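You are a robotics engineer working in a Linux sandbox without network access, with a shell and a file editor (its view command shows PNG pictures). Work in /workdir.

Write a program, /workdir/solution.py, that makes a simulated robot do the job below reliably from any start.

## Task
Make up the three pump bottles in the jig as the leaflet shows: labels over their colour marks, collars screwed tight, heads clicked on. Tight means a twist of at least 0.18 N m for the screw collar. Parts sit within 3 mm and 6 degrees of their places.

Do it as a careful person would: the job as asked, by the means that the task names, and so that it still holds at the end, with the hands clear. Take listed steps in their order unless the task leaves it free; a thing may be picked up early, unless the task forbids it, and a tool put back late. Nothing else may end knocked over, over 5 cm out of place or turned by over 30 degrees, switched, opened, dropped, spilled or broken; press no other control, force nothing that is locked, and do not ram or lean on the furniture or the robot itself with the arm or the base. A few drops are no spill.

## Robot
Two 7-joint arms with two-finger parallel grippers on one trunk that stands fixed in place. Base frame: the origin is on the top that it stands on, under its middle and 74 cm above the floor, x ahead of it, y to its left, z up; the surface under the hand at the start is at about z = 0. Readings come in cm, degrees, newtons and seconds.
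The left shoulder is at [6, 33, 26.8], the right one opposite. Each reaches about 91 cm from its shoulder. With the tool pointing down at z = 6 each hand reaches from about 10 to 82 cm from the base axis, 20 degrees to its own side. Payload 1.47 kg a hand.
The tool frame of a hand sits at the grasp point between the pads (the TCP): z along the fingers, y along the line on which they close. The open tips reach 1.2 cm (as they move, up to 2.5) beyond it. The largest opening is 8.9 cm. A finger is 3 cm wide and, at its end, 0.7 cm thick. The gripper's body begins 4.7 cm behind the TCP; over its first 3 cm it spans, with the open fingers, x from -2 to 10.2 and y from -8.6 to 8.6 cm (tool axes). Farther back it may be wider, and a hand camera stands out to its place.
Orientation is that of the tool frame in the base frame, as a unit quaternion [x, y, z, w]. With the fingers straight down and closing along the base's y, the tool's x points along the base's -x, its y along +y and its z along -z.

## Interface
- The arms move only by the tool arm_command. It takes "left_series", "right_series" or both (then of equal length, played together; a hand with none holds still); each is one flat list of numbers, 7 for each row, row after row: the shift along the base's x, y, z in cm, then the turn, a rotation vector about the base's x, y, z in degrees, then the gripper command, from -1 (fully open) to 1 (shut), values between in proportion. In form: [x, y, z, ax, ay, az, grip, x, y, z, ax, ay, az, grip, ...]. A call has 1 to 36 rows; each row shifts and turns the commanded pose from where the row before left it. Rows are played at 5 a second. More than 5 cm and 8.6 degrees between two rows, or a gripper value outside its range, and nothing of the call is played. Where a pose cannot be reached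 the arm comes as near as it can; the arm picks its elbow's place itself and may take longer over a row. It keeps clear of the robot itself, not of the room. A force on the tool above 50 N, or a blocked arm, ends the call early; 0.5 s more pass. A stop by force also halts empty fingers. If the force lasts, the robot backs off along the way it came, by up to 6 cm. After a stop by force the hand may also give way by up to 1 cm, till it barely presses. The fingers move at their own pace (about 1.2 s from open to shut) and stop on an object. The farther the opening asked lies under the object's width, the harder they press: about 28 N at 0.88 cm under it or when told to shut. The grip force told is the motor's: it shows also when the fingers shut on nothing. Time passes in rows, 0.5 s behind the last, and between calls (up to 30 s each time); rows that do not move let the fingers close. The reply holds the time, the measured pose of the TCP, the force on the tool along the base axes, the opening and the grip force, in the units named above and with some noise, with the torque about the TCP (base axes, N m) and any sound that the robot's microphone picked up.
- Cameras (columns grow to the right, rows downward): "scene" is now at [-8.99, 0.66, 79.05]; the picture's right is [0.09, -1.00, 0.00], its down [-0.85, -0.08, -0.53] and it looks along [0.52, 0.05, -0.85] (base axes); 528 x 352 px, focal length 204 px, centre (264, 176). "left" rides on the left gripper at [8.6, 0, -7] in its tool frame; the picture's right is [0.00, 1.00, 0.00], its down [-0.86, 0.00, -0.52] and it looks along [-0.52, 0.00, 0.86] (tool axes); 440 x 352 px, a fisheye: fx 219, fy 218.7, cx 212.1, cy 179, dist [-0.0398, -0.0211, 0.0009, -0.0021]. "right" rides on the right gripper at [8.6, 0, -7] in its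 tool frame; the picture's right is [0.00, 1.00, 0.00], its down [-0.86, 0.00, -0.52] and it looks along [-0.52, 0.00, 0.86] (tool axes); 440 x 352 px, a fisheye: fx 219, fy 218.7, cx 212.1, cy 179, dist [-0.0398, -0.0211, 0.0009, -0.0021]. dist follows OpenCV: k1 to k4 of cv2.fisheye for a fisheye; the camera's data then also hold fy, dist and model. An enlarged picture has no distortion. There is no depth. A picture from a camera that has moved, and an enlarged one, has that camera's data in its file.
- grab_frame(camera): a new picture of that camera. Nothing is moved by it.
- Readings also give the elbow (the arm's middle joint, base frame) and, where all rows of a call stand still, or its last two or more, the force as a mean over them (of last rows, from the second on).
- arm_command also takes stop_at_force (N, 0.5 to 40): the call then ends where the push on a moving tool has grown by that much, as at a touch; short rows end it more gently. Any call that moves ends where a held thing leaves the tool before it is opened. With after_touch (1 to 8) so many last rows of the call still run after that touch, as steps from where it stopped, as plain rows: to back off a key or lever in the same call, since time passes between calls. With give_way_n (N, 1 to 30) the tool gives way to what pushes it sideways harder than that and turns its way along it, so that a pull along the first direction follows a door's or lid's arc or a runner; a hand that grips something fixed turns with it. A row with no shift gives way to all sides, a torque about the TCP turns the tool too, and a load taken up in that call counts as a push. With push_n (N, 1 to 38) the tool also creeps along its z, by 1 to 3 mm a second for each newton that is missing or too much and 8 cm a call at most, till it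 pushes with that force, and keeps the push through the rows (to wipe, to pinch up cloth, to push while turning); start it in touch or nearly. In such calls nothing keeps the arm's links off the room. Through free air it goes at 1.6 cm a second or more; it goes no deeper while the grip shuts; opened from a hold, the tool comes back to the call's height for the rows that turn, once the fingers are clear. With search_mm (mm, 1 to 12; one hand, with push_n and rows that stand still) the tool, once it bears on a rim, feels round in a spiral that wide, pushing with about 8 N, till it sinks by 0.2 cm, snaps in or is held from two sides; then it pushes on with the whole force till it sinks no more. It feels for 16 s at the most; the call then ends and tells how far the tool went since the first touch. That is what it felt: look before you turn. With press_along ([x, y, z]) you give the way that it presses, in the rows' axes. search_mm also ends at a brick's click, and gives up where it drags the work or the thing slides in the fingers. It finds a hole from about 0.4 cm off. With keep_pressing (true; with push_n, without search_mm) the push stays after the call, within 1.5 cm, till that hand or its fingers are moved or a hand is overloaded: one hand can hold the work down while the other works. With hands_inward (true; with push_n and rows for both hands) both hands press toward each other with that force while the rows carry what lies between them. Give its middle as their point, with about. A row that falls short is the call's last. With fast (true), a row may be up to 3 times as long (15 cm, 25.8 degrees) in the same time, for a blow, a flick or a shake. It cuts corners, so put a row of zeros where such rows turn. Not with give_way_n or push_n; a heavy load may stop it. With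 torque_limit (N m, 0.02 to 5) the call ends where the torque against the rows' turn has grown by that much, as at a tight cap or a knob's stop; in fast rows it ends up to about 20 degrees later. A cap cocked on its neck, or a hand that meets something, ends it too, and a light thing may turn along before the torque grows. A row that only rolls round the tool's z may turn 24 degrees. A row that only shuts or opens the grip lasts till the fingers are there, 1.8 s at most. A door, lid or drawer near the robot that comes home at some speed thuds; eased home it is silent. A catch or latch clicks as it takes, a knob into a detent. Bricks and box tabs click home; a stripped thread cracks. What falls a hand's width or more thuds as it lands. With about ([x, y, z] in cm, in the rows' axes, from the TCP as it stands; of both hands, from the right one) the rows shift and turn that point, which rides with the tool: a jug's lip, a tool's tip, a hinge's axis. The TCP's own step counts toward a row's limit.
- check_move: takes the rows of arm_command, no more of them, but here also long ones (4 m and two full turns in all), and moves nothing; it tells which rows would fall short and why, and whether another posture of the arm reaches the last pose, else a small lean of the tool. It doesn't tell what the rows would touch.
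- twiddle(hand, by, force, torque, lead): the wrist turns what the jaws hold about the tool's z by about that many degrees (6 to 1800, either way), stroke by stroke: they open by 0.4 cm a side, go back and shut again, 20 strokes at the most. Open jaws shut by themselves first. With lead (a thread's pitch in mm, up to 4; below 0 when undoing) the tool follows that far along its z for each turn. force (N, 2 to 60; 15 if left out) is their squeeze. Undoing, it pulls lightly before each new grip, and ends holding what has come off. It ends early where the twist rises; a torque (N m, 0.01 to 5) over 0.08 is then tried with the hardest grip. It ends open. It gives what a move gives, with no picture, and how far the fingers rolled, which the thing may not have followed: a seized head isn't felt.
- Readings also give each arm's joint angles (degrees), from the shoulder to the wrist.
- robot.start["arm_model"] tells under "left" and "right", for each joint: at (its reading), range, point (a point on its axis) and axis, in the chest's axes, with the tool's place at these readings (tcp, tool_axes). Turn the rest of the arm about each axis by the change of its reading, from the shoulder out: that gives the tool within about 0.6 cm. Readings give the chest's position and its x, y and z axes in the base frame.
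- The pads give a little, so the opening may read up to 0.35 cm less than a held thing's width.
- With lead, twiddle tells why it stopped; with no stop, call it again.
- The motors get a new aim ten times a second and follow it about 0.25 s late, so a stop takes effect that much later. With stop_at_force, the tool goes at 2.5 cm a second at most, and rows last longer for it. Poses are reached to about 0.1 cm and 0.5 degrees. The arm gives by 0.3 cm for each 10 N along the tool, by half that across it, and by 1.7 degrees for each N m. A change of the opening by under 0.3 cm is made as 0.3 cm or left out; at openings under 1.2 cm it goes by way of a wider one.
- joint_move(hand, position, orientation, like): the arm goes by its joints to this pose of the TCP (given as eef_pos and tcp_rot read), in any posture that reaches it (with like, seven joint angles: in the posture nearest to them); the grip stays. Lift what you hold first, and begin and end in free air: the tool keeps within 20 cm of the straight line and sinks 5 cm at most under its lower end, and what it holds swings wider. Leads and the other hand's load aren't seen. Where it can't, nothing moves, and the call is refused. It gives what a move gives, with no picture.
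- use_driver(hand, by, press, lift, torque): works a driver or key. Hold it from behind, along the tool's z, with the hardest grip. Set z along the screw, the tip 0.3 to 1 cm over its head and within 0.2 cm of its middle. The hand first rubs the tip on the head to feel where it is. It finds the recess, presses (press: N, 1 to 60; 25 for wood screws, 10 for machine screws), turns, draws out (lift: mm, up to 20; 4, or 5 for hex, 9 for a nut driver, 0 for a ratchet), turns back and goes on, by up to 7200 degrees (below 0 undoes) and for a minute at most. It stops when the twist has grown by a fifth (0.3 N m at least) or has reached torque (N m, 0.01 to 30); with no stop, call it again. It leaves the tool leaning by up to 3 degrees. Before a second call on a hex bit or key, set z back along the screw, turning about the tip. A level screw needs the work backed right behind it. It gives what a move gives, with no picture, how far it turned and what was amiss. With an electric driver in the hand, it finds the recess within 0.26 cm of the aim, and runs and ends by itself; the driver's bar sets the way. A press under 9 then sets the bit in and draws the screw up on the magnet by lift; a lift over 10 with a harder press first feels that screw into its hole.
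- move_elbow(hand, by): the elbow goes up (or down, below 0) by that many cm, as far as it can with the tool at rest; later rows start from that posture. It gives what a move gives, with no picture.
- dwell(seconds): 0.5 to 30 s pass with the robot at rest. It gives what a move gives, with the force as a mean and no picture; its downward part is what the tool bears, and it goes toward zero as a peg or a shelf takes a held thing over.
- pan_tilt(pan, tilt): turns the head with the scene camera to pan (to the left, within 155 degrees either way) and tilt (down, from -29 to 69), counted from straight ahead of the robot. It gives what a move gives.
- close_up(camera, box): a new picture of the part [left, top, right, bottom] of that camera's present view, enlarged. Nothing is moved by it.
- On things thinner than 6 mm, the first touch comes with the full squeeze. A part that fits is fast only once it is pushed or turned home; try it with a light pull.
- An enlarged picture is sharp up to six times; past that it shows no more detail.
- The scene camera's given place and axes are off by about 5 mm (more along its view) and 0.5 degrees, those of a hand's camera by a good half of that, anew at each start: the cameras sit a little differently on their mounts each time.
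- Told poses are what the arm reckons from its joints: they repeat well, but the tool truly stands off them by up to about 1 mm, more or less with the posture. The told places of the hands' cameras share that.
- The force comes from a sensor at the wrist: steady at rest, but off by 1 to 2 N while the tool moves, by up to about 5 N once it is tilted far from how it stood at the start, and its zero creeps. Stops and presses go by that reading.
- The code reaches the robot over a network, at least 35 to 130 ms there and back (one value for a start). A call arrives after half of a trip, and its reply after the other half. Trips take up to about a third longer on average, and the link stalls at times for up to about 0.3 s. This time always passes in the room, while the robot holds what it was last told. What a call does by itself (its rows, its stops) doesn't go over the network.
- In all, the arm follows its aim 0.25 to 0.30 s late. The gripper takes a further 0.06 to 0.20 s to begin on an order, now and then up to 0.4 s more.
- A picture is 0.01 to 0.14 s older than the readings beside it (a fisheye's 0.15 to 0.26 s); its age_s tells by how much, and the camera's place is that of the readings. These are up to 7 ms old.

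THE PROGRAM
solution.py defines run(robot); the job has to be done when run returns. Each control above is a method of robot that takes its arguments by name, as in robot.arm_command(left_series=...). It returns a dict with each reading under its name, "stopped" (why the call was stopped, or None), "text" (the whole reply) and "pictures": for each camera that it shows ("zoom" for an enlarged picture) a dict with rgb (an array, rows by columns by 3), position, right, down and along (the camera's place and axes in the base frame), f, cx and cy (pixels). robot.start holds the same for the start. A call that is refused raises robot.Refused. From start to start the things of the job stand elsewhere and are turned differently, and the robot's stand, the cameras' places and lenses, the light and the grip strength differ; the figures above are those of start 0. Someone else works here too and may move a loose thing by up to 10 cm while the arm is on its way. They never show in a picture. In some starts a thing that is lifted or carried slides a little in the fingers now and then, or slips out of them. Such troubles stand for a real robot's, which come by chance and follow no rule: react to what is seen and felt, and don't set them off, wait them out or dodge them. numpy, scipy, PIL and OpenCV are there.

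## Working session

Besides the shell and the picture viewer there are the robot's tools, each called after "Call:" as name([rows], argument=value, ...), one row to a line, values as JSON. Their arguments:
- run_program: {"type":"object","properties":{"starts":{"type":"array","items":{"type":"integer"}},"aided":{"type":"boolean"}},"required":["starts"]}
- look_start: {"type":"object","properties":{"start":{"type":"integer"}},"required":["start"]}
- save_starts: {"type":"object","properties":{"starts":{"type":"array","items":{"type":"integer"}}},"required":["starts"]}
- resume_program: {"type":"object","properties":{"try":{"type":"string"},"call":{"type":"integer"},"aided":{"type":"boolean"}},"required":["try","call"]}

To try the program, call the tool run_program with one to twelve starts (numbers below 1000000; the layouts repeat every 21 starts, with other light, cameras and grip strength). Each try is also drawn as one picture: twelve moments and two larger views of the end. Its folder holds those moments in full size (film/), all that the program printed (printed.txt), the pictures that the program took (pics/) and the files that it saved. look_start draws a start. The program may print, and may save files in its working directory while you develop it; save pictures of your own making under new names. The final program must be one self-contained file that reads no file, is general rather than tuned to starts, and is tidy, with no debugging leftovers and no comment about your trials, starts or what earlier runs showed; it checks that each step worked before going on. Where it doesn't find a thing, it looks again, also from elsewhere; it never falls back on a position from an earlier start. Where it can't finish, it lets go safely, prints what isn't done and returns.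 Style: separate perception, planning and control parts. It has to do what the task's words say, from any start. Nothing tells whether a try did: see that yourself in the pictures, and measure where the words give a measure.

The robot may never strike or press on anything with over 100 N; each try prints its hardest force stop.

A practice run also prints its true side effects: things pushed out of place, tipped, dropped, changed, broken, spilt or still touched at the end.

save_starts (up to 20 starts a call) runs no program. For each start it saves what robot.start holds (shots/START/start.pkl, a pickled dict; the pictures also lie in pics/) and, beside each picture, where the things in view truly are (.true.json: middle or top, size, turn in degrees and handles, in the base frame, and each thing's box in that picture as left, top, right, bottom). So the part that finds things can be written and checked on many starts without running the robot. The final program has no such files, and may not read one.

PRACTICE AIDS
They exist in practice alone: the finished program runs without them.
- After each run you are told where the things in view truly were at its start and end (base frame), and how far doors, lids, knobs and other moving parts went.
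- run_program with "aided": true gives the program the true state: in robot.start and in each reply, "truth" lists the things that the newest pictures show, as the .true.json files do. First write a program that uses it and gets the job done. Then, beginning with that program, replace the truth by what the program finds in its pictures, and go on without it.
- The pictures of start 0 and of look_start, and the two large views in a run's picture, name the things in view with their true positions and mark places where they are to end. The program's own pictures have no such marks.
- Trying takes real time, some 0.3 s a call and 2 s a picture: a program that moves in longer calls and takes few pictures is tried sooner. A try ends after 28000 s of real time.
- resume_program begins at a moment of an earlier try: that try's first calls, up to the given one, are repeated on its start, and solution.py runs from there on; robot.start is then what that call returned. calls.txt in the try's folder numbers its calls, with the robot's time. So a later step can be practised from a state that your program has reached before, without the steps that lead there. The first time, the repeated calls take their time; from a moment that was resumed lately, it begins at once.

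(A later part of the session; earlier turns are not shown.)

```bash
cd /workdir; cat src/a_geom.py src/b_world.py
```

```text
import functools
import itertools
import math

import cv2
import numpy as np
from scipy.sparse.csgraph import dijkstra
from scipy.spatial.distance import cdist
from scipy.spatial.transform import Rotation

UP = np.array([0.0, 0.0, 1.0])


def unit(v):
    v = np.asarray(v, float)
    return v / np.maximum(np.linalg.norm(v, axis=-1, keepdims=True), 1e-12)


def turn(axis, degrees):
    return Rotation.from_rotvec(unit(axis) * math.radians(degrees)).as_matrix()


def rot_log(R):
    return Rotation.from_matrix(R).as_rotvec()


def rot_exp(v):
    return Rotation.from_rotvec(v).as_matrix()


def pose(R=None, p=(0, 0, 0)):
    T = np.eye(4)
    if R is not None:
        T[:3, :3] = R
    T[:3, 3] = p
    return T


def inverse(T):
    return pose(T[:3, :3].T, -T[:3, :3].T @ T[:3, 3])


def apply(T, points):
    return np.asarray(points, float) @ T[:3, :3].T + T[:3, 3]


def carried(poses, spheres):
    """Spheres (x, y, z, radius) of one frame, with that frame at each of the poses."""
    centres = spheres[:, :3] @ np.swapaxes(poses[..., :3, :3], -1, -2) + poses[..., None, :3, 3]
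    return np.concatenate([centres, np.broadcast_to(spheres[:, 3:], (*centres.shape[:-1], 1))], axis=-1)


def shifted(T, by):
    return pose(T[:3, :3], T[:3, 3] + by)


def between(A, B, s):
    """The pose a fraction s along the straight way from A to B."""
    spin = rot_log(B[:3, :3] @ A[:3, :3].T)
    return pose(rot_exp(spin * s) @ A[:3, :3], A[:3, 3] + (B[:3, 3] - A[:3, 3]) * s)


def gap(A, B):
    """Distance (cm) and angle (degrees) between two poses."""
    return (float(np.linalg.norm(A[:3, 3] - B[:3, 3])),
            math.degrees(np.linalg.norm(rot_log(A[:3, :3] @ B[:3, :3].T))))


def angle(a, b):
    return math.degrees(math.acos(float(np.clip(unit(a) @ unit(b), -1, 1))))


def align(a, b):
    """The least rotation that takes the direction a to b."""
    return turn(np.cross(a, b), angle(a, b))


def axes(z, x):
    """A rotation with the given z axis and its x axis as near to x as can be."""
    z = unit(z)
    y = unit(np.cross(z, x))
    return np.column_stack([np.cross(y, z), y, z])


def level(degrees):
    return np.array([math.cos(math.radians(degrees)), math.sin(math.radians(degrees)), 0.0])


def bearing(v):
    return math.degrees(math.atan2(v[1], v[0]))


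def wrap(degrees, period=360.0):
    return (degrees + period / 2) % period - period / 2


# ---------------------------------------------------------------------------------------------
# What the things of the job are like. Lengths are in cm.
# ---------------------------------------------------------------------------------------------

class Piece:
    """A convex body of level rings (z, radius[, straight half length in x, and in y])."""

    def __init__(self, *rings, at=(0.0, 0.0)):
        rings = np.array([(*r, 0, 0)[:4] for r in rings], float)
        around = (np.arange(32) + 0.5) * np.pi / 16
        circle = np.column_stack([np.cos(around), np.sin(around)])
        outline = at + rings[:, 1, None, None] * circle + rings[:, None, 2:] * np.sign(circle)
        heights = np.broadcast_to(rings[:, 0, None, None], (len(rings), 32, 1))
        self.points = np.unique(np.concatenate([outline, heights], axis=2).reshape(-1, 3), axis=0)
        widest = rings[np.argmax(rings[:, 1:] @ (2, 1, 1))]
        self.corner = widest[1]
        self.half = np.append(widest[2:] + widest[1], np.ptp(rings[:, 0]) / 2)
        self.centre = np.append(at, rings[:, 0].min() + self.half[2])

    def spheres(self):
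        """Spheres that roughly cover the piece."""
        longest = np.argmax(self.half)
        radius = np.linalg.norm(np.delete(self.half, longest)) * 0.9
        along = np.eye(3)[longest] * max(self.half[longest] - radius / 2, 0)
        return beads(self.centre - along, self.centre + along, radius, 1.2)


def block(xs, ys, zs):
    half = (np.ptp(xs) / 2, np.ptp(ys) / 2)
    return Piece((zs[0], 0, *half), (zs[1], 0, *half), at=(np.mean(xs), np.mean(ys)))


def beads(a, b, radius, spacing=0.8):
    """Spheres (x, y, z, radius) in a row from a to b."""
    count = math.ceil(math.dist(a, b) / (radius * spacing)) + 1
    return np.column_stack([np.linspace(a, b, count), np.full(count, radius)])


class Thing:
    """Pieces at a pose in the base frame."""

    def __init__(self, name, pieces, T):
        self.name, self.pieces, self.T = name, pieces, T

    def points(self, T=None):
        return apply(self.T if T is None else T, np.vstack([p.points for p in self.pieces]))


BOARD_TOP, JIG_TOP, POCKET_FLOOR, RACK_TOP = 0.9, 5.3, 2.3, 10.3
POCKET_HALF = 2.3
POCKET_PLACES = (8.5, 0.0, -8.5)
RACK_PLACES = ((7.0, 21.0), (7.0, 27.0), (7.0, 33.0))
COLOURS = ("pink", "green", "blue")

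# The work place in the bench frame, whose origin lies on the table under the middle of the jig.
BOARD_SPAN = ((-17.0, 13.0), (-37.0, 37.0))
JIG_SPAN = ((-4.5, 4.5), (-13.5, 13.5))
TABLE_SPANS = (((-44.5, 35.5), (-44.0, 60.5)), ((-44.5, -9.5), (-61.5, -44.0)))
FIXTURES = {
    "table": [block(*span, (-9, 0)) for span in TABLE_SPANS],
    "board": [block(*BOARD_SPAN, (-1, BOARD_TOP))],
    "pegs": [Piece((0, 0.25), (1.7, 0.25), at=(-10.0, y)) for y in (-20.2, -26.7, -33.2)],
    "jig": [block(*JIG_SPAN, (BOARD_TOP, JIG_TOP))],
    "rack": [block((5.0, 9.0), (18.0, 36.0), (BOARD_TOP, RACK_TOP))],
    "walls": [block((-9, 60), (-90, -45.5), (-80, 200)), block((-120, 0), (-90, -62), (-80, 200)),
              block((37, 60), (-90, 150), (-80, 200)), block((12, 40), (-50, 150), (61, 90)),
              block((23, 40), (-50, 150), (49, 62))],
}
LEAFLET_FOOT, LEAFLET_LEAN, LEAFLET_HALF, LEAFLET_LENGTH = 15.5, 27.0, 21.0, 29.7
LEAFLET = [block((0, 14), (-LEAFLET_HALF - 1, LEAFLET_HALF + 1), (0, LEAFLET_LENGTH))]
PART_CEILING = 12.0


class Grip:
    """Two sides of a part that lie `width` apart over some heights, at these turns about its axis."""

    def __init__(self, width, heights, rolls=range(0, 360, 15), cost=0.0):
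        self.width, self.heights, self.rolls, self.cost = width, heights, rolls, cost


class Kind:
    """A kind of part. Its frame has z up as it is mounted and x toward its label or spout.

    `rims` are the edges of flat faces and holes: the ring, the way it faces along z, and whether it
    is brighter inside. `rests` are the ways in which it lies on level ground and `leans` some in
    which it lies on an edge, each with the turn about the vertical after which it looks the same.
    Its shape repeats after a turn by `symmetry` about its axis (0 for a round part). `seat` is the
    height of its frame when it is mounted. Above that, it perches at `perch` till it is made fast,
    clears what it goes onto at `entry`, and is lined up with that at `hover`.
    """

    def __init__(self, name, pieces, rims, rests, leans, symmetry, grips, seat, perch, entry, hover):
        self.name, self.pieces, self.outlined, self.rims = name, pieces, pieces, rims
        self.rests, self.leans, self.symmetry, self.grips = rests, leans, symmetry, grips
        self.seat, self.perch, self.entry, self.hover = seat, perch, entry, hover
        self.width = grips[0].width
        self.points = np.vstack([p.points for p in pieces])
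        self.bottom, self.top = self.points[:, 2].min(), self.points[:, 2].max()
        self.middle = np.array([0.0, 0.0, (self.bottom + self.top) / 2])
        self.size = np.linalg.norm(self.points - self.middle, axis=1).max()
        self.spheres = np.vstack([piece.spheres() for piece in pieces])

    def levelled(self, R):
        """The resting orientation nearest to R."""
        ups = []
        for rest, _ in self.rests:
            spin = bearing(R[2]) - bearing(rest[2])
            ups.append(turn(UP, round(spin / self.symmetry) * self.symmetry if self.symmetry else spin) @ rest[2])
        return align(R @ max(ups, key=lambda up: up @ R[2]), UP) @ R

    def laid(self, R, place):
        """The pose in which it is turned by R and has its middle over a place on the ground."""
        T = pose(R, place - R @ self.middle)
        return shifted(T, (place[2] - apply(T, self.points)[:, 2].min()) * UP)


def tipped(degrees, roll=0):
    return turn((1, 0, 0), degrees) @ turn(UP, roll)


BOTTLE = Kind("bottle",
              [Piece(*[(z, 0.75, half, half) for z, half in ((0, 1.3), (0.15, 1.45), (8.3, 1.45), (8.85, 1.25), (9.15, 0.75))]),
               Piece((9.15, 1.22), (10.5, 1.22), (10.75, 1.15))],
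              rims=[(Piece((10.75, 0.85)), 1, -1)],
              rests=[(tipped(0), 90), (tipped(90), 360), (tipped(90, 45), 360)], leans=[], symmetry=90,
              grips=[Grip(4.4, (0.5, 8.3), range(0, 360, 90)), Grip(5.6, (0.5, 8.3), range(45, 360, 90), 2.0)],
              seat=POCKET_FLOOR, perch=0.0, entry=3.0, hover=6.0)
INSERT = Kind("insert",
              [Piece((0, 1.15), (0.2, 1.15)), Piece((0.2, 0.68), (2.3, 0.68), (2.4, 0.55)),
               Piece((2.4, 0.35), (3.5, 0.35), (3.6, 0.27)), Piece((-3.3, 0.2), (-2.5, 0.75), (0, 0.75)),
               Piece((-8.8, 0.2), (-3.3, 0.2))],
              rims=[(Piece((3.6, 0.27)), 1, 1)], rests=[(tipped(84), 360)], leans=[], symmetry=0,
              grips=[Grip(1.36, (0.2, 2.3))], seat=13.1, perch=0.0, entry=8.8, hover=11.0)
COLLAR = Kind("collar", [Piece((0, 1.55), (0.05, 1.6), (1.75, 1.6), (1.8, 1.55))],
              rims=[(Piece((1.8, 0.73)), 1, -1), (Piece((0, 1.35)), -1, -1)],
              rests=[(tipped(0), 0), (tipped(180), 0), (tipped(90), 360)], leans=[(tipped(25), 360), (tipped(155), 360)],
              symmetry=0, grips=[Grip(3.12, (0.05, 1.75))], seat=11.8, perch=0.7, entry=4.9, hover=8.0)
HEAD = Kind("head",
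            [Piece((1.25, 1.18), (1.5, 1.29), (2.25, 1.29), (2.5, 1.17)), Piece((0, 0.77), (0.07, 0.84), (1.25, 0.84)),
             Piece(*[(z, 0.02, 1.13, half) for z, half in ((1.7, 0.23), (1.85, 0.38), (2.2, 0.38), (2.35, 0.23))], at=(2.15, 0))],
            rims=[], rests=[(tipped(0), 360), (tipped(180), 360), (tipped(90, -16), 360), (tipped(-90, 16), 360)], leans=[],
            symmetry=360, grips=[Grip(2.6, (1.4, 2.3)), Grip(1.66, (0.05, 1.2), cost=0.3)], seat=15.5, perch=0.45, entry=1.2, hover=5.0)


STACK = (BOTTLE, INSERT, COLLAR, HEAD)


class Part(Thing):
    """A part of the kit; `pocket` is where it has been mounted, and `fast` whether it is done there."""

    def __init__(self, kind, T, colour=None):
        super().__init__(f"{colour} {kind.name}" if colour else kind.name, kind.pieces, T)
        self.kind, self.colour = kind, colour
        self.pocket, self.fast = None, False

    @property
    def middle(self):
        return apply(self.T, self.kind.middle)

    @property
    def tilt(self):
        return angle(self.T[:3, 2], UP)


class World:
    """What is known of the bench and the parts on it. `doubt` is how far off the bench may be."""

    UNSEEN = [block((-22, 35), (-60, 60), (0, PART_CEILING))]

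    def __init__(self, bench, leaflet):
        self.bench, self.leaflet, self.doubt = bench, leaflet, 2.0
        self.parts, self.marks = [], None
        self.surveyed = False

    def fixtures(self):
        things = [Thing(name, pieces, self.bench) for name, pieces in FIXTURES.items()]
        return things + [Thing("post", pieces, T) for pieces, T in POST] + [Thing("leaflet", LEAFLET, self.leaflet)]

    def unseen(self):
        """The room in which a loose part may stand unnoticed."""
        return Thing("unseen", self.UNSEEN, self.bench)

    def obstacles(self):
        return self.fixtures() + self.parts + ([] if self.surveyed else [self.unseen()])

    def loose(self, kind):
        return [part for part in self.parts if part.kind is kind and part.pocket is None]

    def mounted(self, kind, pocket):
        return next((part for part in self.parts if part.kind is kind and part.pocket == pocket), None)

    def seat(self, kind, pocket):
        """The pose of a mounted part, with its label or spout to the front."""
        T = self.bench @ pose(turn(UP, 180), (0, POCKET_PLACES[pocket], kind.seat))
        for below in STACK[:STACK.index(kind)]:
            if self.mounted(below, pocket):
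                T[:2, 3] = self.mounted(below, pocket).T[:2, 3]
        return T

    def grounded(self, points):
        """The points of the table, board or jig that lie under points of the base frame."""
        local = apply(inverse(self.bench), points)
        local[..., 2] = np.select([within(local, JIG_SPAN), within(local, BOARD_SPAN)], [JIG_TOP, BOARD_TOP], 0.0)
        return apply(self.bench, local)

    def on_table(self, points, margin=0.0):
        local = apply(inverse(self.bench), points)
        return np.any([within(local, span, margin) for span in TABLE_SPANS], axis=0)


def within(points, span, margin=0.0):
    return np.all([(points[..., i] > low + margin) & (points[..., i] < high - margin)
                   for i, (low, high) in enumerate(span)], axis=0)


# ---------------------------------------------------------------------------------------------
# What the robot is like.
# ---------------------------------------------------------------------------------------------

WIDEST = 8.9
POST = [([Piece((0, 5.0), (1.5, 5.0)), block((-3, 3), (-3, 3), (0, 12))], pose()),
        ([block((-3, 3), (-3, 3), (0, 70))], pose(turn((0, 1, 0), -12), (0, 0, 8)))]

# Capsules round the left arm with all joints at zero, from its foot: link, two ends, radius.
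LINKS = [(0, (0, 0, 2), (0, 0, 14), 6.0), (1, (0, 0, 16), (0, 0, 27), 5.4),
         (2, (0, -7.5, 26.8), (0, -7.5, 42), 5.0), (2, (0, -7.5, 42), (0, 0, 42), 5.0),
         (3, (0, 0, 44), (1, -1, 53), 4.8), (3, (5.25, -2, 56.1), (5.25, 6.5, 56.1), 5.0),
         (4, (5.25, 6.5, 56.1), (-2.5, 6.5, 65.5), 4.9), (4, (-2.5, 6.5, 65.5), (-2.5, 0, 65.5), 4.7),
         (4, (-2.5, 0, 65.5), (-2.5, 0, 76), 4.4), (5, (-2.5, 1, 77), (-2.5, 7, 84), 3.8),
         (5, (-2.5, 7, 84), (-2.5, 6.5, 90.4), 4.0), (6, (-2.5, 4, 90.4), (-2.5, 0, 90.4), 4.2),
         (6, (-2.5, 0, 90.4), (-10.6, 0, 89.9), 4.3), (6, (-10.1, 0, 90.4), (-10.1, 0, 99), 4.1)]
LENS = np.array([8.6, 0.0, -7.0])
CAMERA_MOUNT = pose(axes((-0.517, 0, 0.856), (0, 1, 0)), LENS)


def finger_reach(width):
    """How far the finger tips reach beyond the tool's centre point at an opening."""
    return math.sqrt(5.5 ** 2 - (width / 2 - 0.9) ** 2) - 2.99


def hand_spheres(width):
    """Spheres round the gripper and its camera, in the tool frame."""
    y, tip = width / 2, finger_reach(width)
    finger = [beads((-1.15, y + 0.4, z), (1.15, y + 0.4, z), 0.4, 2) for z in tip - 0.4 - 0.85 * np.arange(5)]
    finger += [np.array([(x, y + 0.35, tip - 0.15, 0.15) for x in (-1.35, 1.35)]),
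               beads((0, y + 0.7, tip - 1.8), (0, y + 0.9, tip - 4.2), 0.7, 1.5)]
    for x in (-0.5, 0.5):
        finger += [beads((x, y + 1.2, tip - 5.2), (x, y + 3.0, tip - 7.8), 1.15, 1.4),
                   beads((x, y + 0.6, tip - 5.3), (x, 2.0, -6.0), 0.9, 2.0)]
    finger += [beads((0, y + 3.0, tip - 7.8), (0, 4.5, -9.0), 1.2, 1.4)]
    finger = np.vstack(finger)
    body = [beads((0, -3.2, z), (0, 3.2, z), r) for z, r in ((-6.7, 2.1), (-8.5, 2.9))]
    body += [beads((x, -3.9, -5.8), (x, 3.9, -5.8), 1.1, 1.5) for x in (-1.1, 1.1)]
    body += [beads((0, -1.8, z), (0, 1.8, z), 3.8) for z in (-11.0, -14.0)]
    body += [np.array([(0, 0, -17.5, 4.2), (0, 5.3, -18, 1.6), (-4.2, 0, -10, 2.5), (9.2, 0, -8.3, 2.1)]),
             beads((4, 0, -12.3), (8, 0, -9.3), 1.0, 1.5)]
    return np.vstack([finger, finger * (1, -1, 1, 1)] + body)
```

```bash
cd /workdir; cat src/c_view.py src/d_colour.py src/e_fit.py src/f_find.py
```

```text
# ---------------------------------------------------------------------------------------------
# Perception: pictures, and the poses of the things in them.
# ---------------------------------------------------------------------------------------------

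class Camera:
    """What has been learnt of a camera: the error of its told pose and its colour cast."""

    def __init__(self, name):
        self.name = name
        self.correction = np.eye(4)
        self.white = None


class View:
    """A picture, with the spheres that the robot filled when it was taken."""

    def __init__(self, camera, picture, told, robot_spheres):
        self.camera, self.told, self.robot_spheres = camera, told, robot_spheres
        self.rgb = np.asarray(picture["rgb"], np.uint8)
        self.size = np.array(self.rgb.shape[1::-1])
        self.focal = np.array([picture["f"], picture.get("fy", picture["f"])])
        self.centre = np.array([picture["cx"], picture["cy"]]) - 0.5
        self.distortion = picture["dist"] if picture.get("model") == "fisheye" else None
        self.maps = {}

    @property
    def T(self):
        return self.told @ self.camera.correction

    @property
    def eye(self):
        return self.T[:3, 3]

    def local(self, points, T=None):
        T = self.T if T is None else T
        return (np.asarray(points, float) - T[:3, 3]) @ T[:3, :3]

    def pixels(self, local):
        if self.distortion is None:
            return self.centre + self.focal * local[..., :2] / np.maximum(local[..., 2:], 1e-2)
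        radius = np.linalg.norm(local[..., :2], axis=-1, keepdims=True) + 1e-9
        slant = np.arctan2(radius, local[..., 2:])
        bent = slant * np.polyval([*self.distortion[::-1], 1], np.minimum(slant, 1.3) ** 2)
        return self.centre + self.focal * local[..., :2] * bent / radius

    def project(self, points):
        return self.pixels(self.local(points))

    def scale(self, point):
        """Pixels to a cm at a point."""
        local = self.local(point)
        return self.focal[0] / max(local[2] if self.distortion is None else np.linalg.norm(local), 1.0)

    def sample(self, image, pixels):
        rows = np.asarray(pixels, np.float32).reshape(len(pixels), -1, 2)
        values = cv2.remap(image, rows, None, cv2.INTER_LINEAR, borderMode=cv2.BORDER_REPLICATE)
        return values.reshape(np.shape(pixels)[:-1] + image.shape[2:])

    def inside(self, pixels):
        """Which pixels lie in the picture and, for a fisheye, in its lit circle."""
        good = np.all((pixels > 1) & (pixels < self.size - 2), axis=-1)
        if self.distortion is not None:
            good &= np.linalg.norm((pixels - self.centre) / self.focal, axis=-1) < 0.93
        return good

    def paint(self, mask, points):
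        """Fills the picture of a convex body."""
        local = self.local(points)
        local = local[local[:, 2] > 0.1 * np.linalg.norm(local, axis=1)]
        if len(local) >= 3:
            rim = local[cv2.convexHull((local[:, :2] / local[:, 2:]).astype(np.float32), returnPoints=False)[:, 0]]
            rim = np.linspace(rim, np.roll(rim, -1, axis=0), 6, endpoint=False, axis=1).reshape(-1, 3)
            cv2.fillPoly(mask, [np.rint(self.pixels(rim) * 8).astype(np.int32)], 1, shift=3)

    def robot_mask(self):
        if "robot" not in self.maps:
            mask = np.zeros(self.rgb.shape[:2], np.uint8)
            around = np.arange(12) * np.pi / 6
            for *centre, radius in self.robot_spheres:
                out = np.array(centre) - self.eye
                if out @ self.T[:3, 2] > 0 and np.linalg.norm(out) > radius + 1:
                    R = axes(out, self.T[:3, 0] + 0.01)
                    self.paint(mask, centre + 1.1 * radius * (np.outer(np.cos(around), R[:, 0])
                                                             + np.outer(np.sin(around), R[:, 1])))
            self.maps["robot"] = cv2.dilate(mask, np.ones((5, 5), np.uint8))
        return self.maps["robot"]

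    def cover(self, things=()):
        """A mask of the pixels that the robot or one of the things takes up."""
        mask = self.robot_mask().copy()
        for thing in things:
            for piece in thing.pieces:
                self.paint(mask, apply(thing.T, piece.points))
        return mask

    def read(self, image, points, cover):
        """The image's values at points of the room, and which of the points are in plain view."""
        local = self.local(points)
        pixels = self.pixels(local)
        seen = self.inside(pixels) & (local[..., 2] > 1) & (self.sample(cover, pixels) == 0)
        return self.sample(image, pixels), seen


def grid(xs, ys, z, step):
    """Points of a level grid, with x along the first axis."""
    X, Y = np.meshgrid(np.arange(xs[0], xs[1] + 1e-6, step), np.arange(ys[0], ys[1] + 1e-6, step), indexing="ij")
    return np.stack([X, Y, np.full_like(X, z)], axis=-1)


def find_bench(view):
    """The rough bench frame, from the blue board with the pale jig on it, and how well they match."""
    rgb = view.rgb.astype(np.float32) + 4
    blue, cover, step = np.log(rgb[..., 2] / rgb[..., 0]), view.cover(), 0.5
    near = grid((-22, 18), (-42, 42), 0, step)
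    on_jig = within(near, JIG_SPAN)
    by_jig = within(near, ((-6, 9), (-16, 16)))
    board = np.where(within(near, BOARD_SPAN), 1.0 * ~by_jig, -1.0)
    jig = np.where(on_jig, -1.0, 1.0 * within(near, ((-4.5, 7.5), (-17, 17))))
    best = (-1.0, None)
    for yaw in range(-12, 13, 2):
        frame = pose(turn(UP, yaw))
        places = apply(frame, grid((-5, 80), (-80, 70), 0, step))
        score = 0
        for template, height in ((board, BOARD_TOP), (jig, JIG_TOP)):
            values, seen = view.read(blue, places + height * UP, cover)
            low, high = np.percentile(values[seen], (30, 93))
            signed = np.clip((values - (low + high) / 2) / (high - low) * 4, -1, 1) * seen
            score = score + cv2.matchTemplate(signed.astype(np.float32), template.astype(np.float32), cv2.TM_CCORR)
        score /= np.abs(board).sum() + np.abs(jig).sum()
        i, j = np.unravel_index(np.argmax(score), score.shape)
        if score[i, j] > best[0]:
            best = (score[i, j], shifted(frame, places[i, j] - apply(frame, near[0, 0])))
    return best[1], best[0]


def find_leaflet(view, bench):
    """The pose of the leaning leaflet: the band of white paper and black print behind the board."""
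    rgb = view.rgb.astype(np.float32) + 4
    grey = np.log(rgb.mean(axis=2))
    print_ = np.minimum(cv2.morphologyEx(grey, cv2.MORPH_BLACKHAT, np.ones((5, 5), np.uint8)), 0.3)
    plane = bench @ pose(turn((0, 1, 0), LEAFLET_LEAN), (LEAFLET_FOOT, 0, 0))
    sheet = grid((4, LEAFLET_LENGTH - 2), (-45, 45), 0, 0.5)[..., ::-1]
    cover = view.cover([Thing("rack", FIXTURES["rack"], shifted(bench, 3 * UP))])
    score = 0
    for image in (grey + print_, print_, np.log(rgb[..., 2] / rgb[..., 0])):
        values, seen = view.read(image, apply(plane, sheet), cover)
        score = score + ((values - values[seen].mean()) / values[seen].std() * seen).sum(axis=0)
    offset = sheet[0, np.argmax(np.convolve(score, np.ones(int(4 * LEAFLET_HALF) + 1), "same")), 1]
    return plane @ pose(None, (0, offset, 0))


def cached(make):
    """Lets a view remember the image that `make` derives from it."""
    def lookup(view):
        if make not in view.maps:
            view.maps[make] = np.ascontiguousarray(make(view), np.float32)
        return view.maps[make]
    return lookup


@cached
def smoothed(view):
    return cv2.GaussianBlur(view.rgb.astype(np.float32), (0, 0), 0.7 if view.distortion is not None else 1.0)


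@cached
def brightness(view):
    return 2 * np.log(smoothed(view).mean(axis=2) + 6)


def balance(camera, views, bench):
    """Takes the lit parts of the jig's top as the camera's white."""
    spots = np.concatenate([grid((x, x), (-13, 13), JIG_TOP, 0.5) for x in (-3.4, 3.4)])
    colours = np.concatenate([values[seen] for values, seen in
                              (view.read(smoothed(view), apply(bench, spots), view.cover()) for view in views)])
    light = colours.sum(axis=1)
    camera.white = np.median(colours[light >= np.median(light)], axis=0)


def ramp(values, low, high):
    return np.clip((values - low) / (high - low), 0, 1)


@cached
def tones(view):
    """Log ratios of red and of blue to green, and log lightness, all against white."""
    rgb = (smoothed(view) + 3) / (view.camera.white + 3)
    return [np.log(rgb[..., 0] / rgb[..., 1]), np.log(rgb[..., 2] / rgb[..., 1]), np.log(rgb.mean(axis=2))]


@cached
def pinkness(view):
    red, blue, _ = tones(view)
    return ramp(red + 0.5 * blue, 0.18, 0.5)


@cached
def greenness(view):
    red, blue, _ = tones(view)
    return ramp(-red - blue, 0.25, 0.65) * ramp(-red, 0.05, 0.25)


@cached
def blueness(view):
    red, blue, _ = tones(view)
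    return ramp(blue - red, 0.4, 0.75) * ramp(blue, 0.1, 0.25)


@cached
def yellowness(view):
    red, blue, _ = tones(view)
    return ramp(-red - blue, 0.1, 0.28) * ramp(red, -0.05, 0.05)


@cached
def blackness(view):
    """Black plastic is dark, or a plain grey where a lamp glints on it."""
    red, blue, light = tones(view)
    red, blue = (cv2.GaussianBlur(tone, (0, 0), 1.0) for tone in (red, blue))
    plain = ramp(np.hypot(red + 0.03, 0.5 * (blue - 0.08)), 0.09, 0.04)
    unsaturated = ramp(np.hypot(red + 0.03, blue - 0.08), 0.4, 0.25)
    return np.minimum(0.8 * ramp(-light, 0.8, 1.6) + 0.45 * plain, 1) * unsaturated


@cached
def whiteness(view):
    red, blue, light = tones(view)
    return ramp(np.hypot(red, blue - 0.01), 0.13, 0.06) * ramp(light, -1.4, -0.8) * (0.75 + 0.25 * ramp(light, -0.6, 0.3))


EVIDENCE = {"pink bottle": pinkness, "green bottle": greenness, "blue bottle": blueness,
            "collar": yellowness, "head": blackness, "insert": whiteness}


class Edges:
    """Points of a model that ought to lie on edges in one view, and the edges found near them."""

    def __init__(self, view, model, T, evidence, cover, reach):
        self.view = view
        self.scale = view.scale(apply(T, model.middle))
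        spacing = max(model.size / 14, 1.5 / self.scale)
        groups = [(self._trace(model.outlined, T, spacing), evidence(view), 1)] if model.outlined else []
        for rim, facing, polarity in model.rims:
            if facing * T[:3, 2] @ unit(view.eye - apply(T, rim.centre)) > 0.3:
                groups.append((self._trace([rim], T, spacing), brightness(view), polarity))
        found = [self._search(*trace, image, sign, cover, max(reach * self.scale, 2.5)) for trace, image, sign in groups]
        empty = (np.zeros((0, 3)), np.zeros((0, 2)), np.zeros((0, 2)), np.zeros(0), np.zeros(0))
        self.points, self.normals, self.targets, self.strength, self.support = map(np.concatenate, zip(empty, *found))

    def _trace(self, pieces, T, spacing):
        """Evenly spaced points on the joint silhouette of some pieces, their pixels and outward normals."""
        view, hulls, traces = self.view, [], []
        depth = max(view.local(apply(T, pieces[0].centre))[2], 1.0)
        for piece in pieces:
            flat = self._flat(T, piece.points)
            order = cv2.convexHull(flat.astype(np.float32), returnPoints=False)[:, 0]
            order = np.append(order, order[0])
            run = np.append(0, np.cumsum(np.linalg.norm(np.diff(flat[order], axis=0), axis=1)))
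            at = np.linspace(0, run[-1], max(8, int(run[-1] * depth / spacing)), endpoint=False)
            edge = np.minimum(np.searchsorted(run, at, "right"), len(run) - 1) - 1
            a, b = piece.points[order[edge]], piece.points[order[edge + 1]]
            share = (at - run[edge]) / np.maximum(run[edge + 1] - run[edge], 1e-12)
            traces.append((a + share[:, None] * (b - a), unit(b - a)))
            hulls.append(flat[order])
        points, ways = [], []
        for k, (P, way) in enumerate(traces):
            flat, keep = self._flat(T, P), np.ones(len(P), bool)
            for hull in hulls[:k] + hulls[k + 1:]:
                outward = unit(np.diff(hull, axis=0))[:, ::-1] * (1, -1)
                keep &= (flat @ outward.T - (hull[:-1] * outward).sum(axis=1)).max(axis=1) > 0.06 / depth
            points.append(P[keep])
            ways.append(way[keep])
        points, ways = np.vstack(points), np.vstack(ways)
        pixels = view.project(apply(T, points))
        return points, pixels, unit(view.project(apply(T, points + 0.02 * ways)) - pixels)[:, ::-1] * (1, -1)

    def _flat(self, T, points):
        local = self.view.local(apply(T, points))
        return local[:, :2] / np.maximum(local[:, 2:], 0.5)

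    def _search(self, points, pixels, normals, image, polarity, cover, reach):
        """Along each normal, where the image steps down the most."""
        view, count, window = self.view, 10, 4
        offsets = np.arange(-count - window, count + window + 1) * reach / count
        lines = pixels[:, None] + offsets[:, None] * normals[:, None]
        if len(points):
            open_ = view.inside(lines) & (view.sample(cover, lines) == 0)
            keep = open_[:, count - 2:-count + 2].all(axis=1)
            points, pixels, normals, lines, open_ = points[keep], pixels[keep], normals[keep], lines[keep], open_[keep]
        if not len(points):
            return points, normals, pixels, np.zeros(0), np.zeros(0)
        kernel = np.sign(np.arange(-window, window + 1.0))[None] / window

        def steps(values):
            return -cv2.filter2D(values, -1, kernel)[:, window:-window]

        step = np.clip(polarity * steps(view.sample(image, lines)), 0, 1) * open_[:, window:-window]
        change = np.linalg.norm(steps(view.sample(smoothed(view), lines)), axis=2)
        merit = np.sqrt(step) * change / (change.max(axis=1, keepdims=True) + 4)
        best = np.argmax((merit * (1 - 0.35 * np.linspace(-1, 1, 2 * count + 1) ** 2))[:, 1:-1], axis=1) + 1
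        rows = np.arange(len(best))
        before, here, after = (merit[rows, best + k] for k in (-1, 0, 1))
        shift = np.clip((after - before) / np.maximum(4 * here - 2 * (before + after), 1e-6), -1, 1)
        targets = pixels + ((best + shift - count) * reach / count)[:, None] * normals
        return points, normals, targets, np.minimum(here * 1.5, 1), np.minimum(merit[:, count] * 1.5, 1)

    def misses(self, T, eye=None):
        """How far, in cm, each point lies outside its edge."""
        pixels = self.view.pixels(self.view.local(apply(T, self.points), eye))
        return ((pixels - self.targets) * self.normals).sum(axis=1) / self.scale


class Fit:
    """The pose of a model that best matches the edges in some views.

    `spread` says how far the pose may leave the guess: cm along and degrees about the axes of
    `frame`. The mounting errors of `cameras` are found along with it. `score`, from 0 to 1, tells
    how much of the outline lies on an edge.
    """

    MOUNT_SPREAD = (0.3, 0.3, 0.4, 0.4, 0.4, 0.4)

    def __init__(self, model, guess, views, evidence, spread, reaches, covers=None, frame=np.eye(3), cameras=()):
        self.model, self.guess, self.frame, self.cameras = model, guess, frame, list(cameras)
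        covers = covers or [view.robot_mask() for view in views]
        self.spread = np.concatenate([spread] + [self.MOUNT_SPREAD] * len(cameras)).astype(float)
        self.spread.reshape(-1, 6)[:, 3:] *= np.pi / 180
        x = np.zeros(len(self.spread))
        for k, camera in enumerate(self.cameras, 1):
            x[6 * k:6 * k + 6] = *camera.correction[:3, 3], *rot_log(camera.correction[:3, :3])
        for reach in reaches:
            self.edges = [Edges(view, model, self._pose(x), evidence, cover, reach) for view, cover in zip(views, covers)]
            self.edges = [e for e in self.edges if len(e.points) >= 6]
            if self.edges:
                x = self._improve(x, reach)
            for k, camera in enumerate(self.cameras, 1):
                camera.correction = self._mount(x, k)
        self.T = self._pose(x)
        self.scores = {e.view: float(np.mean(e.strength / (1 + (e.misses(self.T) / self._noise(e, 0.06)) ** 2)))
                       for e in self.edges}
        weights = [len(e.points) * e.scale for e in self.edges]
        self.score = float(np.average(list(self.scores.values()), weights=weights)) if self.edges else 0.0

    def _pose(self, x):
        R = rot_exp(self.frame @ x[3:6]) @ self.guess[:3, :3]
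        return pose(R, apply(self.guess, self.model.middle) + self.frame @ x[:3] - R @ self.model.middle)

    @staticmethod
    def _mount(x, k):
        return pose(rot_exp(x[6 * k + 3:6 * k + 6]), x[6 * k:6 * k + 3])

    @staticmethod
    def _noise(edges, floor):
        return math.hypot(floor, 0.9 / edges.scale)

    def _misses(self, x):
        T = self._pose(x)
        mounts = {camera: self._mount(x, k) for k, camera in enumerate(self.cameras, 1)}
        return np.concatenate([e.misses(T, e.view.told @ mounts.get(e.view.camera, e.view.camera.correction))
                               for e in self.edges])

    def _improve(self, x, reach):
        misses = self._misses(x)
        J = np.column_stack([(self._misses(x + 1e-4 * d) - misses) / 1e-4 for d in np.eye(len(x))])
        noise = np.concatenate([np.full(len(e.points), self._noise(e, 0.03)) for e in self.edges])
        trust = np.concatenate([e.strength ** 2 * 24 / max(len(e.points), 24) for e in self.edges]) / noise ** 2
        step = np.zeros(len(x))
        for width in (1.0, 0.5, 0.25, 0.25):
            weights = trust / (1 + ((misses + J @ step) / np.maximum(noise, width * reach)) ** 2) ** 2
            step = -np.linalg.solve(J.T @ (weights[:, None] * J) + np.diag(self.spread ** -2),
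                                    J.T @ (weights * misses) + x / self.spread ** 2)
        return x + step


class JigTop:
    """The model of the jig's top face, in the bench frame."""

    middle = np.array([0.0, 0.0, JIG_TOP])
    size = 5.0
    outlined = []
    rims = [(Piece((JIG_TOP, 0, 4.5, 13.5)), 1, 1)] + [
        (Piece((JIG_TOP, 0, POCKET_HALF, POCKET_HALF), at=(0.0, y)), 1, -1) for y in POCKET_PLACES]


def centre_jig(view, bench):
    """The bench frame moved to where a view shows the jig's bright top with its three pockets."""
    step, near = 0.2, grid((-6, 6), (-15, 15), JIG_TOP, 0.2)
    pockets = np.any([within(near - (0, y, 0), [(-POCKET_HALF, POCKET_HALF)] * 2) for y in POCKET_PLACES], axis=0)
    template = np.where(pockets, -1.0, np.where(within(near, JIG_SPAN), 1.0, -0.5))
    places, best = grid((-10, 10), (-19, 19), JIG_TOP, step), (-1.0, bench)
    for yaw in range(-4, 5):
        frame = bench @ pose(turn(UP, yaw))
        values, seen = view.read(brightness(view), apply(frame, places), view.cover())
        values[~seen] = np.median(values)
        score = cv2.matchTemplate(values, template.astype(np.float32), cv2.TM_CCOEFF_NORMED)
        i, j = np.unravel_index(np.argmax(score), score.shape)
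        if score[i, j] > best[0]:
            best = (score[i, j], frame @ pose(None, places[i, j] - near[0, 0]))
    return best[1]


def hiders(view, point, things):
    """Those of the things that can come between a camera and something at a point."""
    def before(thing, piece):
        local, eye = (apply(inverse(thing.T), p) - piece.centre for p in (point, view.eye))
        nearest = np.clip(local, -piece.half, piece.half)
        return (eye - nearest) @ (local - nearest) < 0

    return [thing for thing in things if any(before(thing, piece) for piece in thing.pieces)]


def blockers(world, but=None):
    """The things that stand up from the table, save one."""
    things = [t for t in world.fixtures() if t.name in ("jig", "rack", "post")]
    return things + [part for part in world.parts if part is not but]


def sightings(world, views, part):
    """Places on the ground over which most views show the colour of a part, the likeliest first."""
    step, kind = 0.4, part.kind
    places = world.grounded(apply(world.bench, grid((-36, 32), (-60, 59), 0, step)))
    points = places + min(kind.width / 2, 1.2) * UP
    things = blockers(world) + [Thing("leaflet", LEAFLET, shifted(world.leaflet, (-1, 0, 0)))]
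    on_jig = places[..., 2] > JIG_TOP - 1
    votes, weights = 0, 0.02
    for view in views:
        values, seen = view.read(EVIDENCE[part.name](view), points, view.cover(things))
        seen[on_jig] = view.read(values, points[on_jig], view.cover([t for t in things if t.name != "jig"]))[1]
        weight = seen * 30 / np.maximum(np.linalg.norm(points - view.eye, axis=-1), 30)
        votes, weights = votes + weight * values, weights + weight
    votes = (votes / weights * world.on_table(places, 0.5)).astype(np.float32)
    size = min(kind.width / 3, 1.2) / step
    blobs = cv2.GaussianBlur(votes, (0, 0), size)
    if kind is not BOTTLE:
        blobs -= cv2.GaussianBlur(votes, (0, 0), 3.5 * size)
    peaks = np.argwhere((blobs >= cv2.dilate(blobs, np.ones((13, 13), np.uint8))) & (blobs > 0.12))
    return [places[i, j] for i, j in sorted(peaks, key=lambda peak: -blobs[tuple(peak)])]


def best_views(views, point, things, count):
    """The sharpest of the views in which a point is in plain sight, with what covers each."""
    usable = []
    for view in sorted(views, key=lambda v: -v.scale(point)):
        cover = view.cover(hiders(view, point, things))
        if view.read(cover, point[None], cover)[1][0]:
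            usable.append((view, cover))
        if len(usable) == count:
            break
    return [view for view, _ in usable], [cover for _, cover in usable]


RESTING = (1.5, 1.5, 0.05, 0.2, 0.2, 25)
ANYHOW = (1.0, 1.0, 0.6, 15, 15, 15)
FINE = (0.3, 0.2, 0.12)


def search_pose(world, part, place, views):
    """The best fit of a part that lies anyhow near a place on the ground, or None if no view shows it."""
    kind, evidence = part.kind, EVIDENCE[part.name]
    views, covers = best_views(views, place + UP, blockers(world, part), 4)
    if not views:
        return None
    long = kind.size > 4
    guesses = [kind.laid(turn(UP, yaw) @ R, place) for R, period in kind.rests + kind.leans
               for yaw in range(0, period or 1, 15 if long else 30)]
    if long:
        guesses += [shifted(T, slide * T[:3, 2]) for T in guesses[::2] if T[2, 2] < 0.5 for slide in (-2.5, 2.5)]
    reach = 0.5 + kind.size / 5
    fits = [Fit(kind, T, views[:3], evidence, RESTING, (reach, reach / 2), covers[:3]) for T in guesses]
    fits = [Fit(kind, fit.T, views, evidence, ANYHOW, (0.6, *FINE), covers)
            for fit in sorted(fits, key=lambda f: -f.score)[:6]]
    return prefer_resting(part, sorted(fits, key=lambda f: -f.score)[:3], views, covers)


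def prefer_resting(part, fits, views, covers):
    """The best fit that lies flat on the ground near one of some free fits, unless the first is clearly better."""
    kind, flats = part.kind, []
    for fit in fits:
        R, middle = kind.levelled(fit.T[:3, :3]), apply(fit.T, kind.middle)
        T = min((kind.laid(R, np.append(middle[:2], z)) for z in (0.0, BOARD_TOP, JIG_TOP)),
                key=lambda T: abs(apply(T, kind.middle)[2] - middle[2]))
        flats.append(Fit(kind, T, views, EVIDENCE[part.name], RESTING, FINE, covers))
    flat = max(flats, key=lambda f: f.score)
    return fits[0] if fits[0].score > flat.score + 0.1 else flat


def refit(world, part, views, spread, reaches=(0.6, *FINE), frame=np.eye(3)):
    """The fit of a part near where it is thought to be."""
    covers = [view.cover(hiders(view, part.middle, blockers(world, part))) for view in views]
    return Fit(part.kind, part.T, views, EVIDENCE[part.name], spread, reaches, covers, frame)


def face_colour(world, views, image, T, centre, half, but=None):
    """The mean of an image over a patch that faces along the x axis of T, and how well it was seen."""
    patch = apply(T, centre + grid((-half[1], half[1]), (-half[0], half[0]), 0, 0.3)[..., ::-1])
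    middle, total, weight = apply(T, centre), 0.0, 0.0
    for view in views:
        facing = T[:3, 0] @ unit(view.eye - middle)
        if facing > 0.2:
            cover = view.cover(hiders(view, middle + 0.3 * T[:3, 0], blockers(world, but)))
            values, seen = view.read(image(view), patch, cover)
            share = min(facing * view.scale(middle) / 5, 1) / seen.size
            total, weight = total + share * values[seen].sum(), weight + share * seen.sum()
    return total / max(weight, 1e-6), weight


def label_chances(world, bottle, views):
    """For each side of a bottle, how much it looks like the labelled one: 0.5 where it was not seen."""
    chances = []
    for side in range(4):
        colour, weight = face_colour(world, views, EVIDENCE[bottle.name], bottle.T @ pose(turn(UP, 90 * side)),
                                     np.array([2.2, 0, 5.5]), (1.0, 1.8), bottle)
        chances.append(0.5 + (0.5 - colour) * min(weight / 0.5, 1))
    return np.array(chances)


def read_marks(world, views):
    """The colours of the marks in front of the pockets, or None if the views leave them in doubt."""
    front = world.bench @ pose(turn(UP, 180))
    found = {}
    for colour, (pocket, y) in itertools.product(COLOURS, enumerate(POCKET_PLACES)):
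        value, weight = face_colour(world, views, EVIDENCE[f"{colour} bottle"], front, np.array([4.5, -y, 3.55]), (1.5, 0.45))
        found[colour, pocket] = value * min(weight / 0.5, 1)
    orders = sorted((sum(found[colour, pocket] for pocket, colour in enumerate(order)), order)
                    for order in itertools.permutations(COLOURS))
    return orders[-1][1] if orders[-1][0] - orders[-2][0] > 0.5 else None
```

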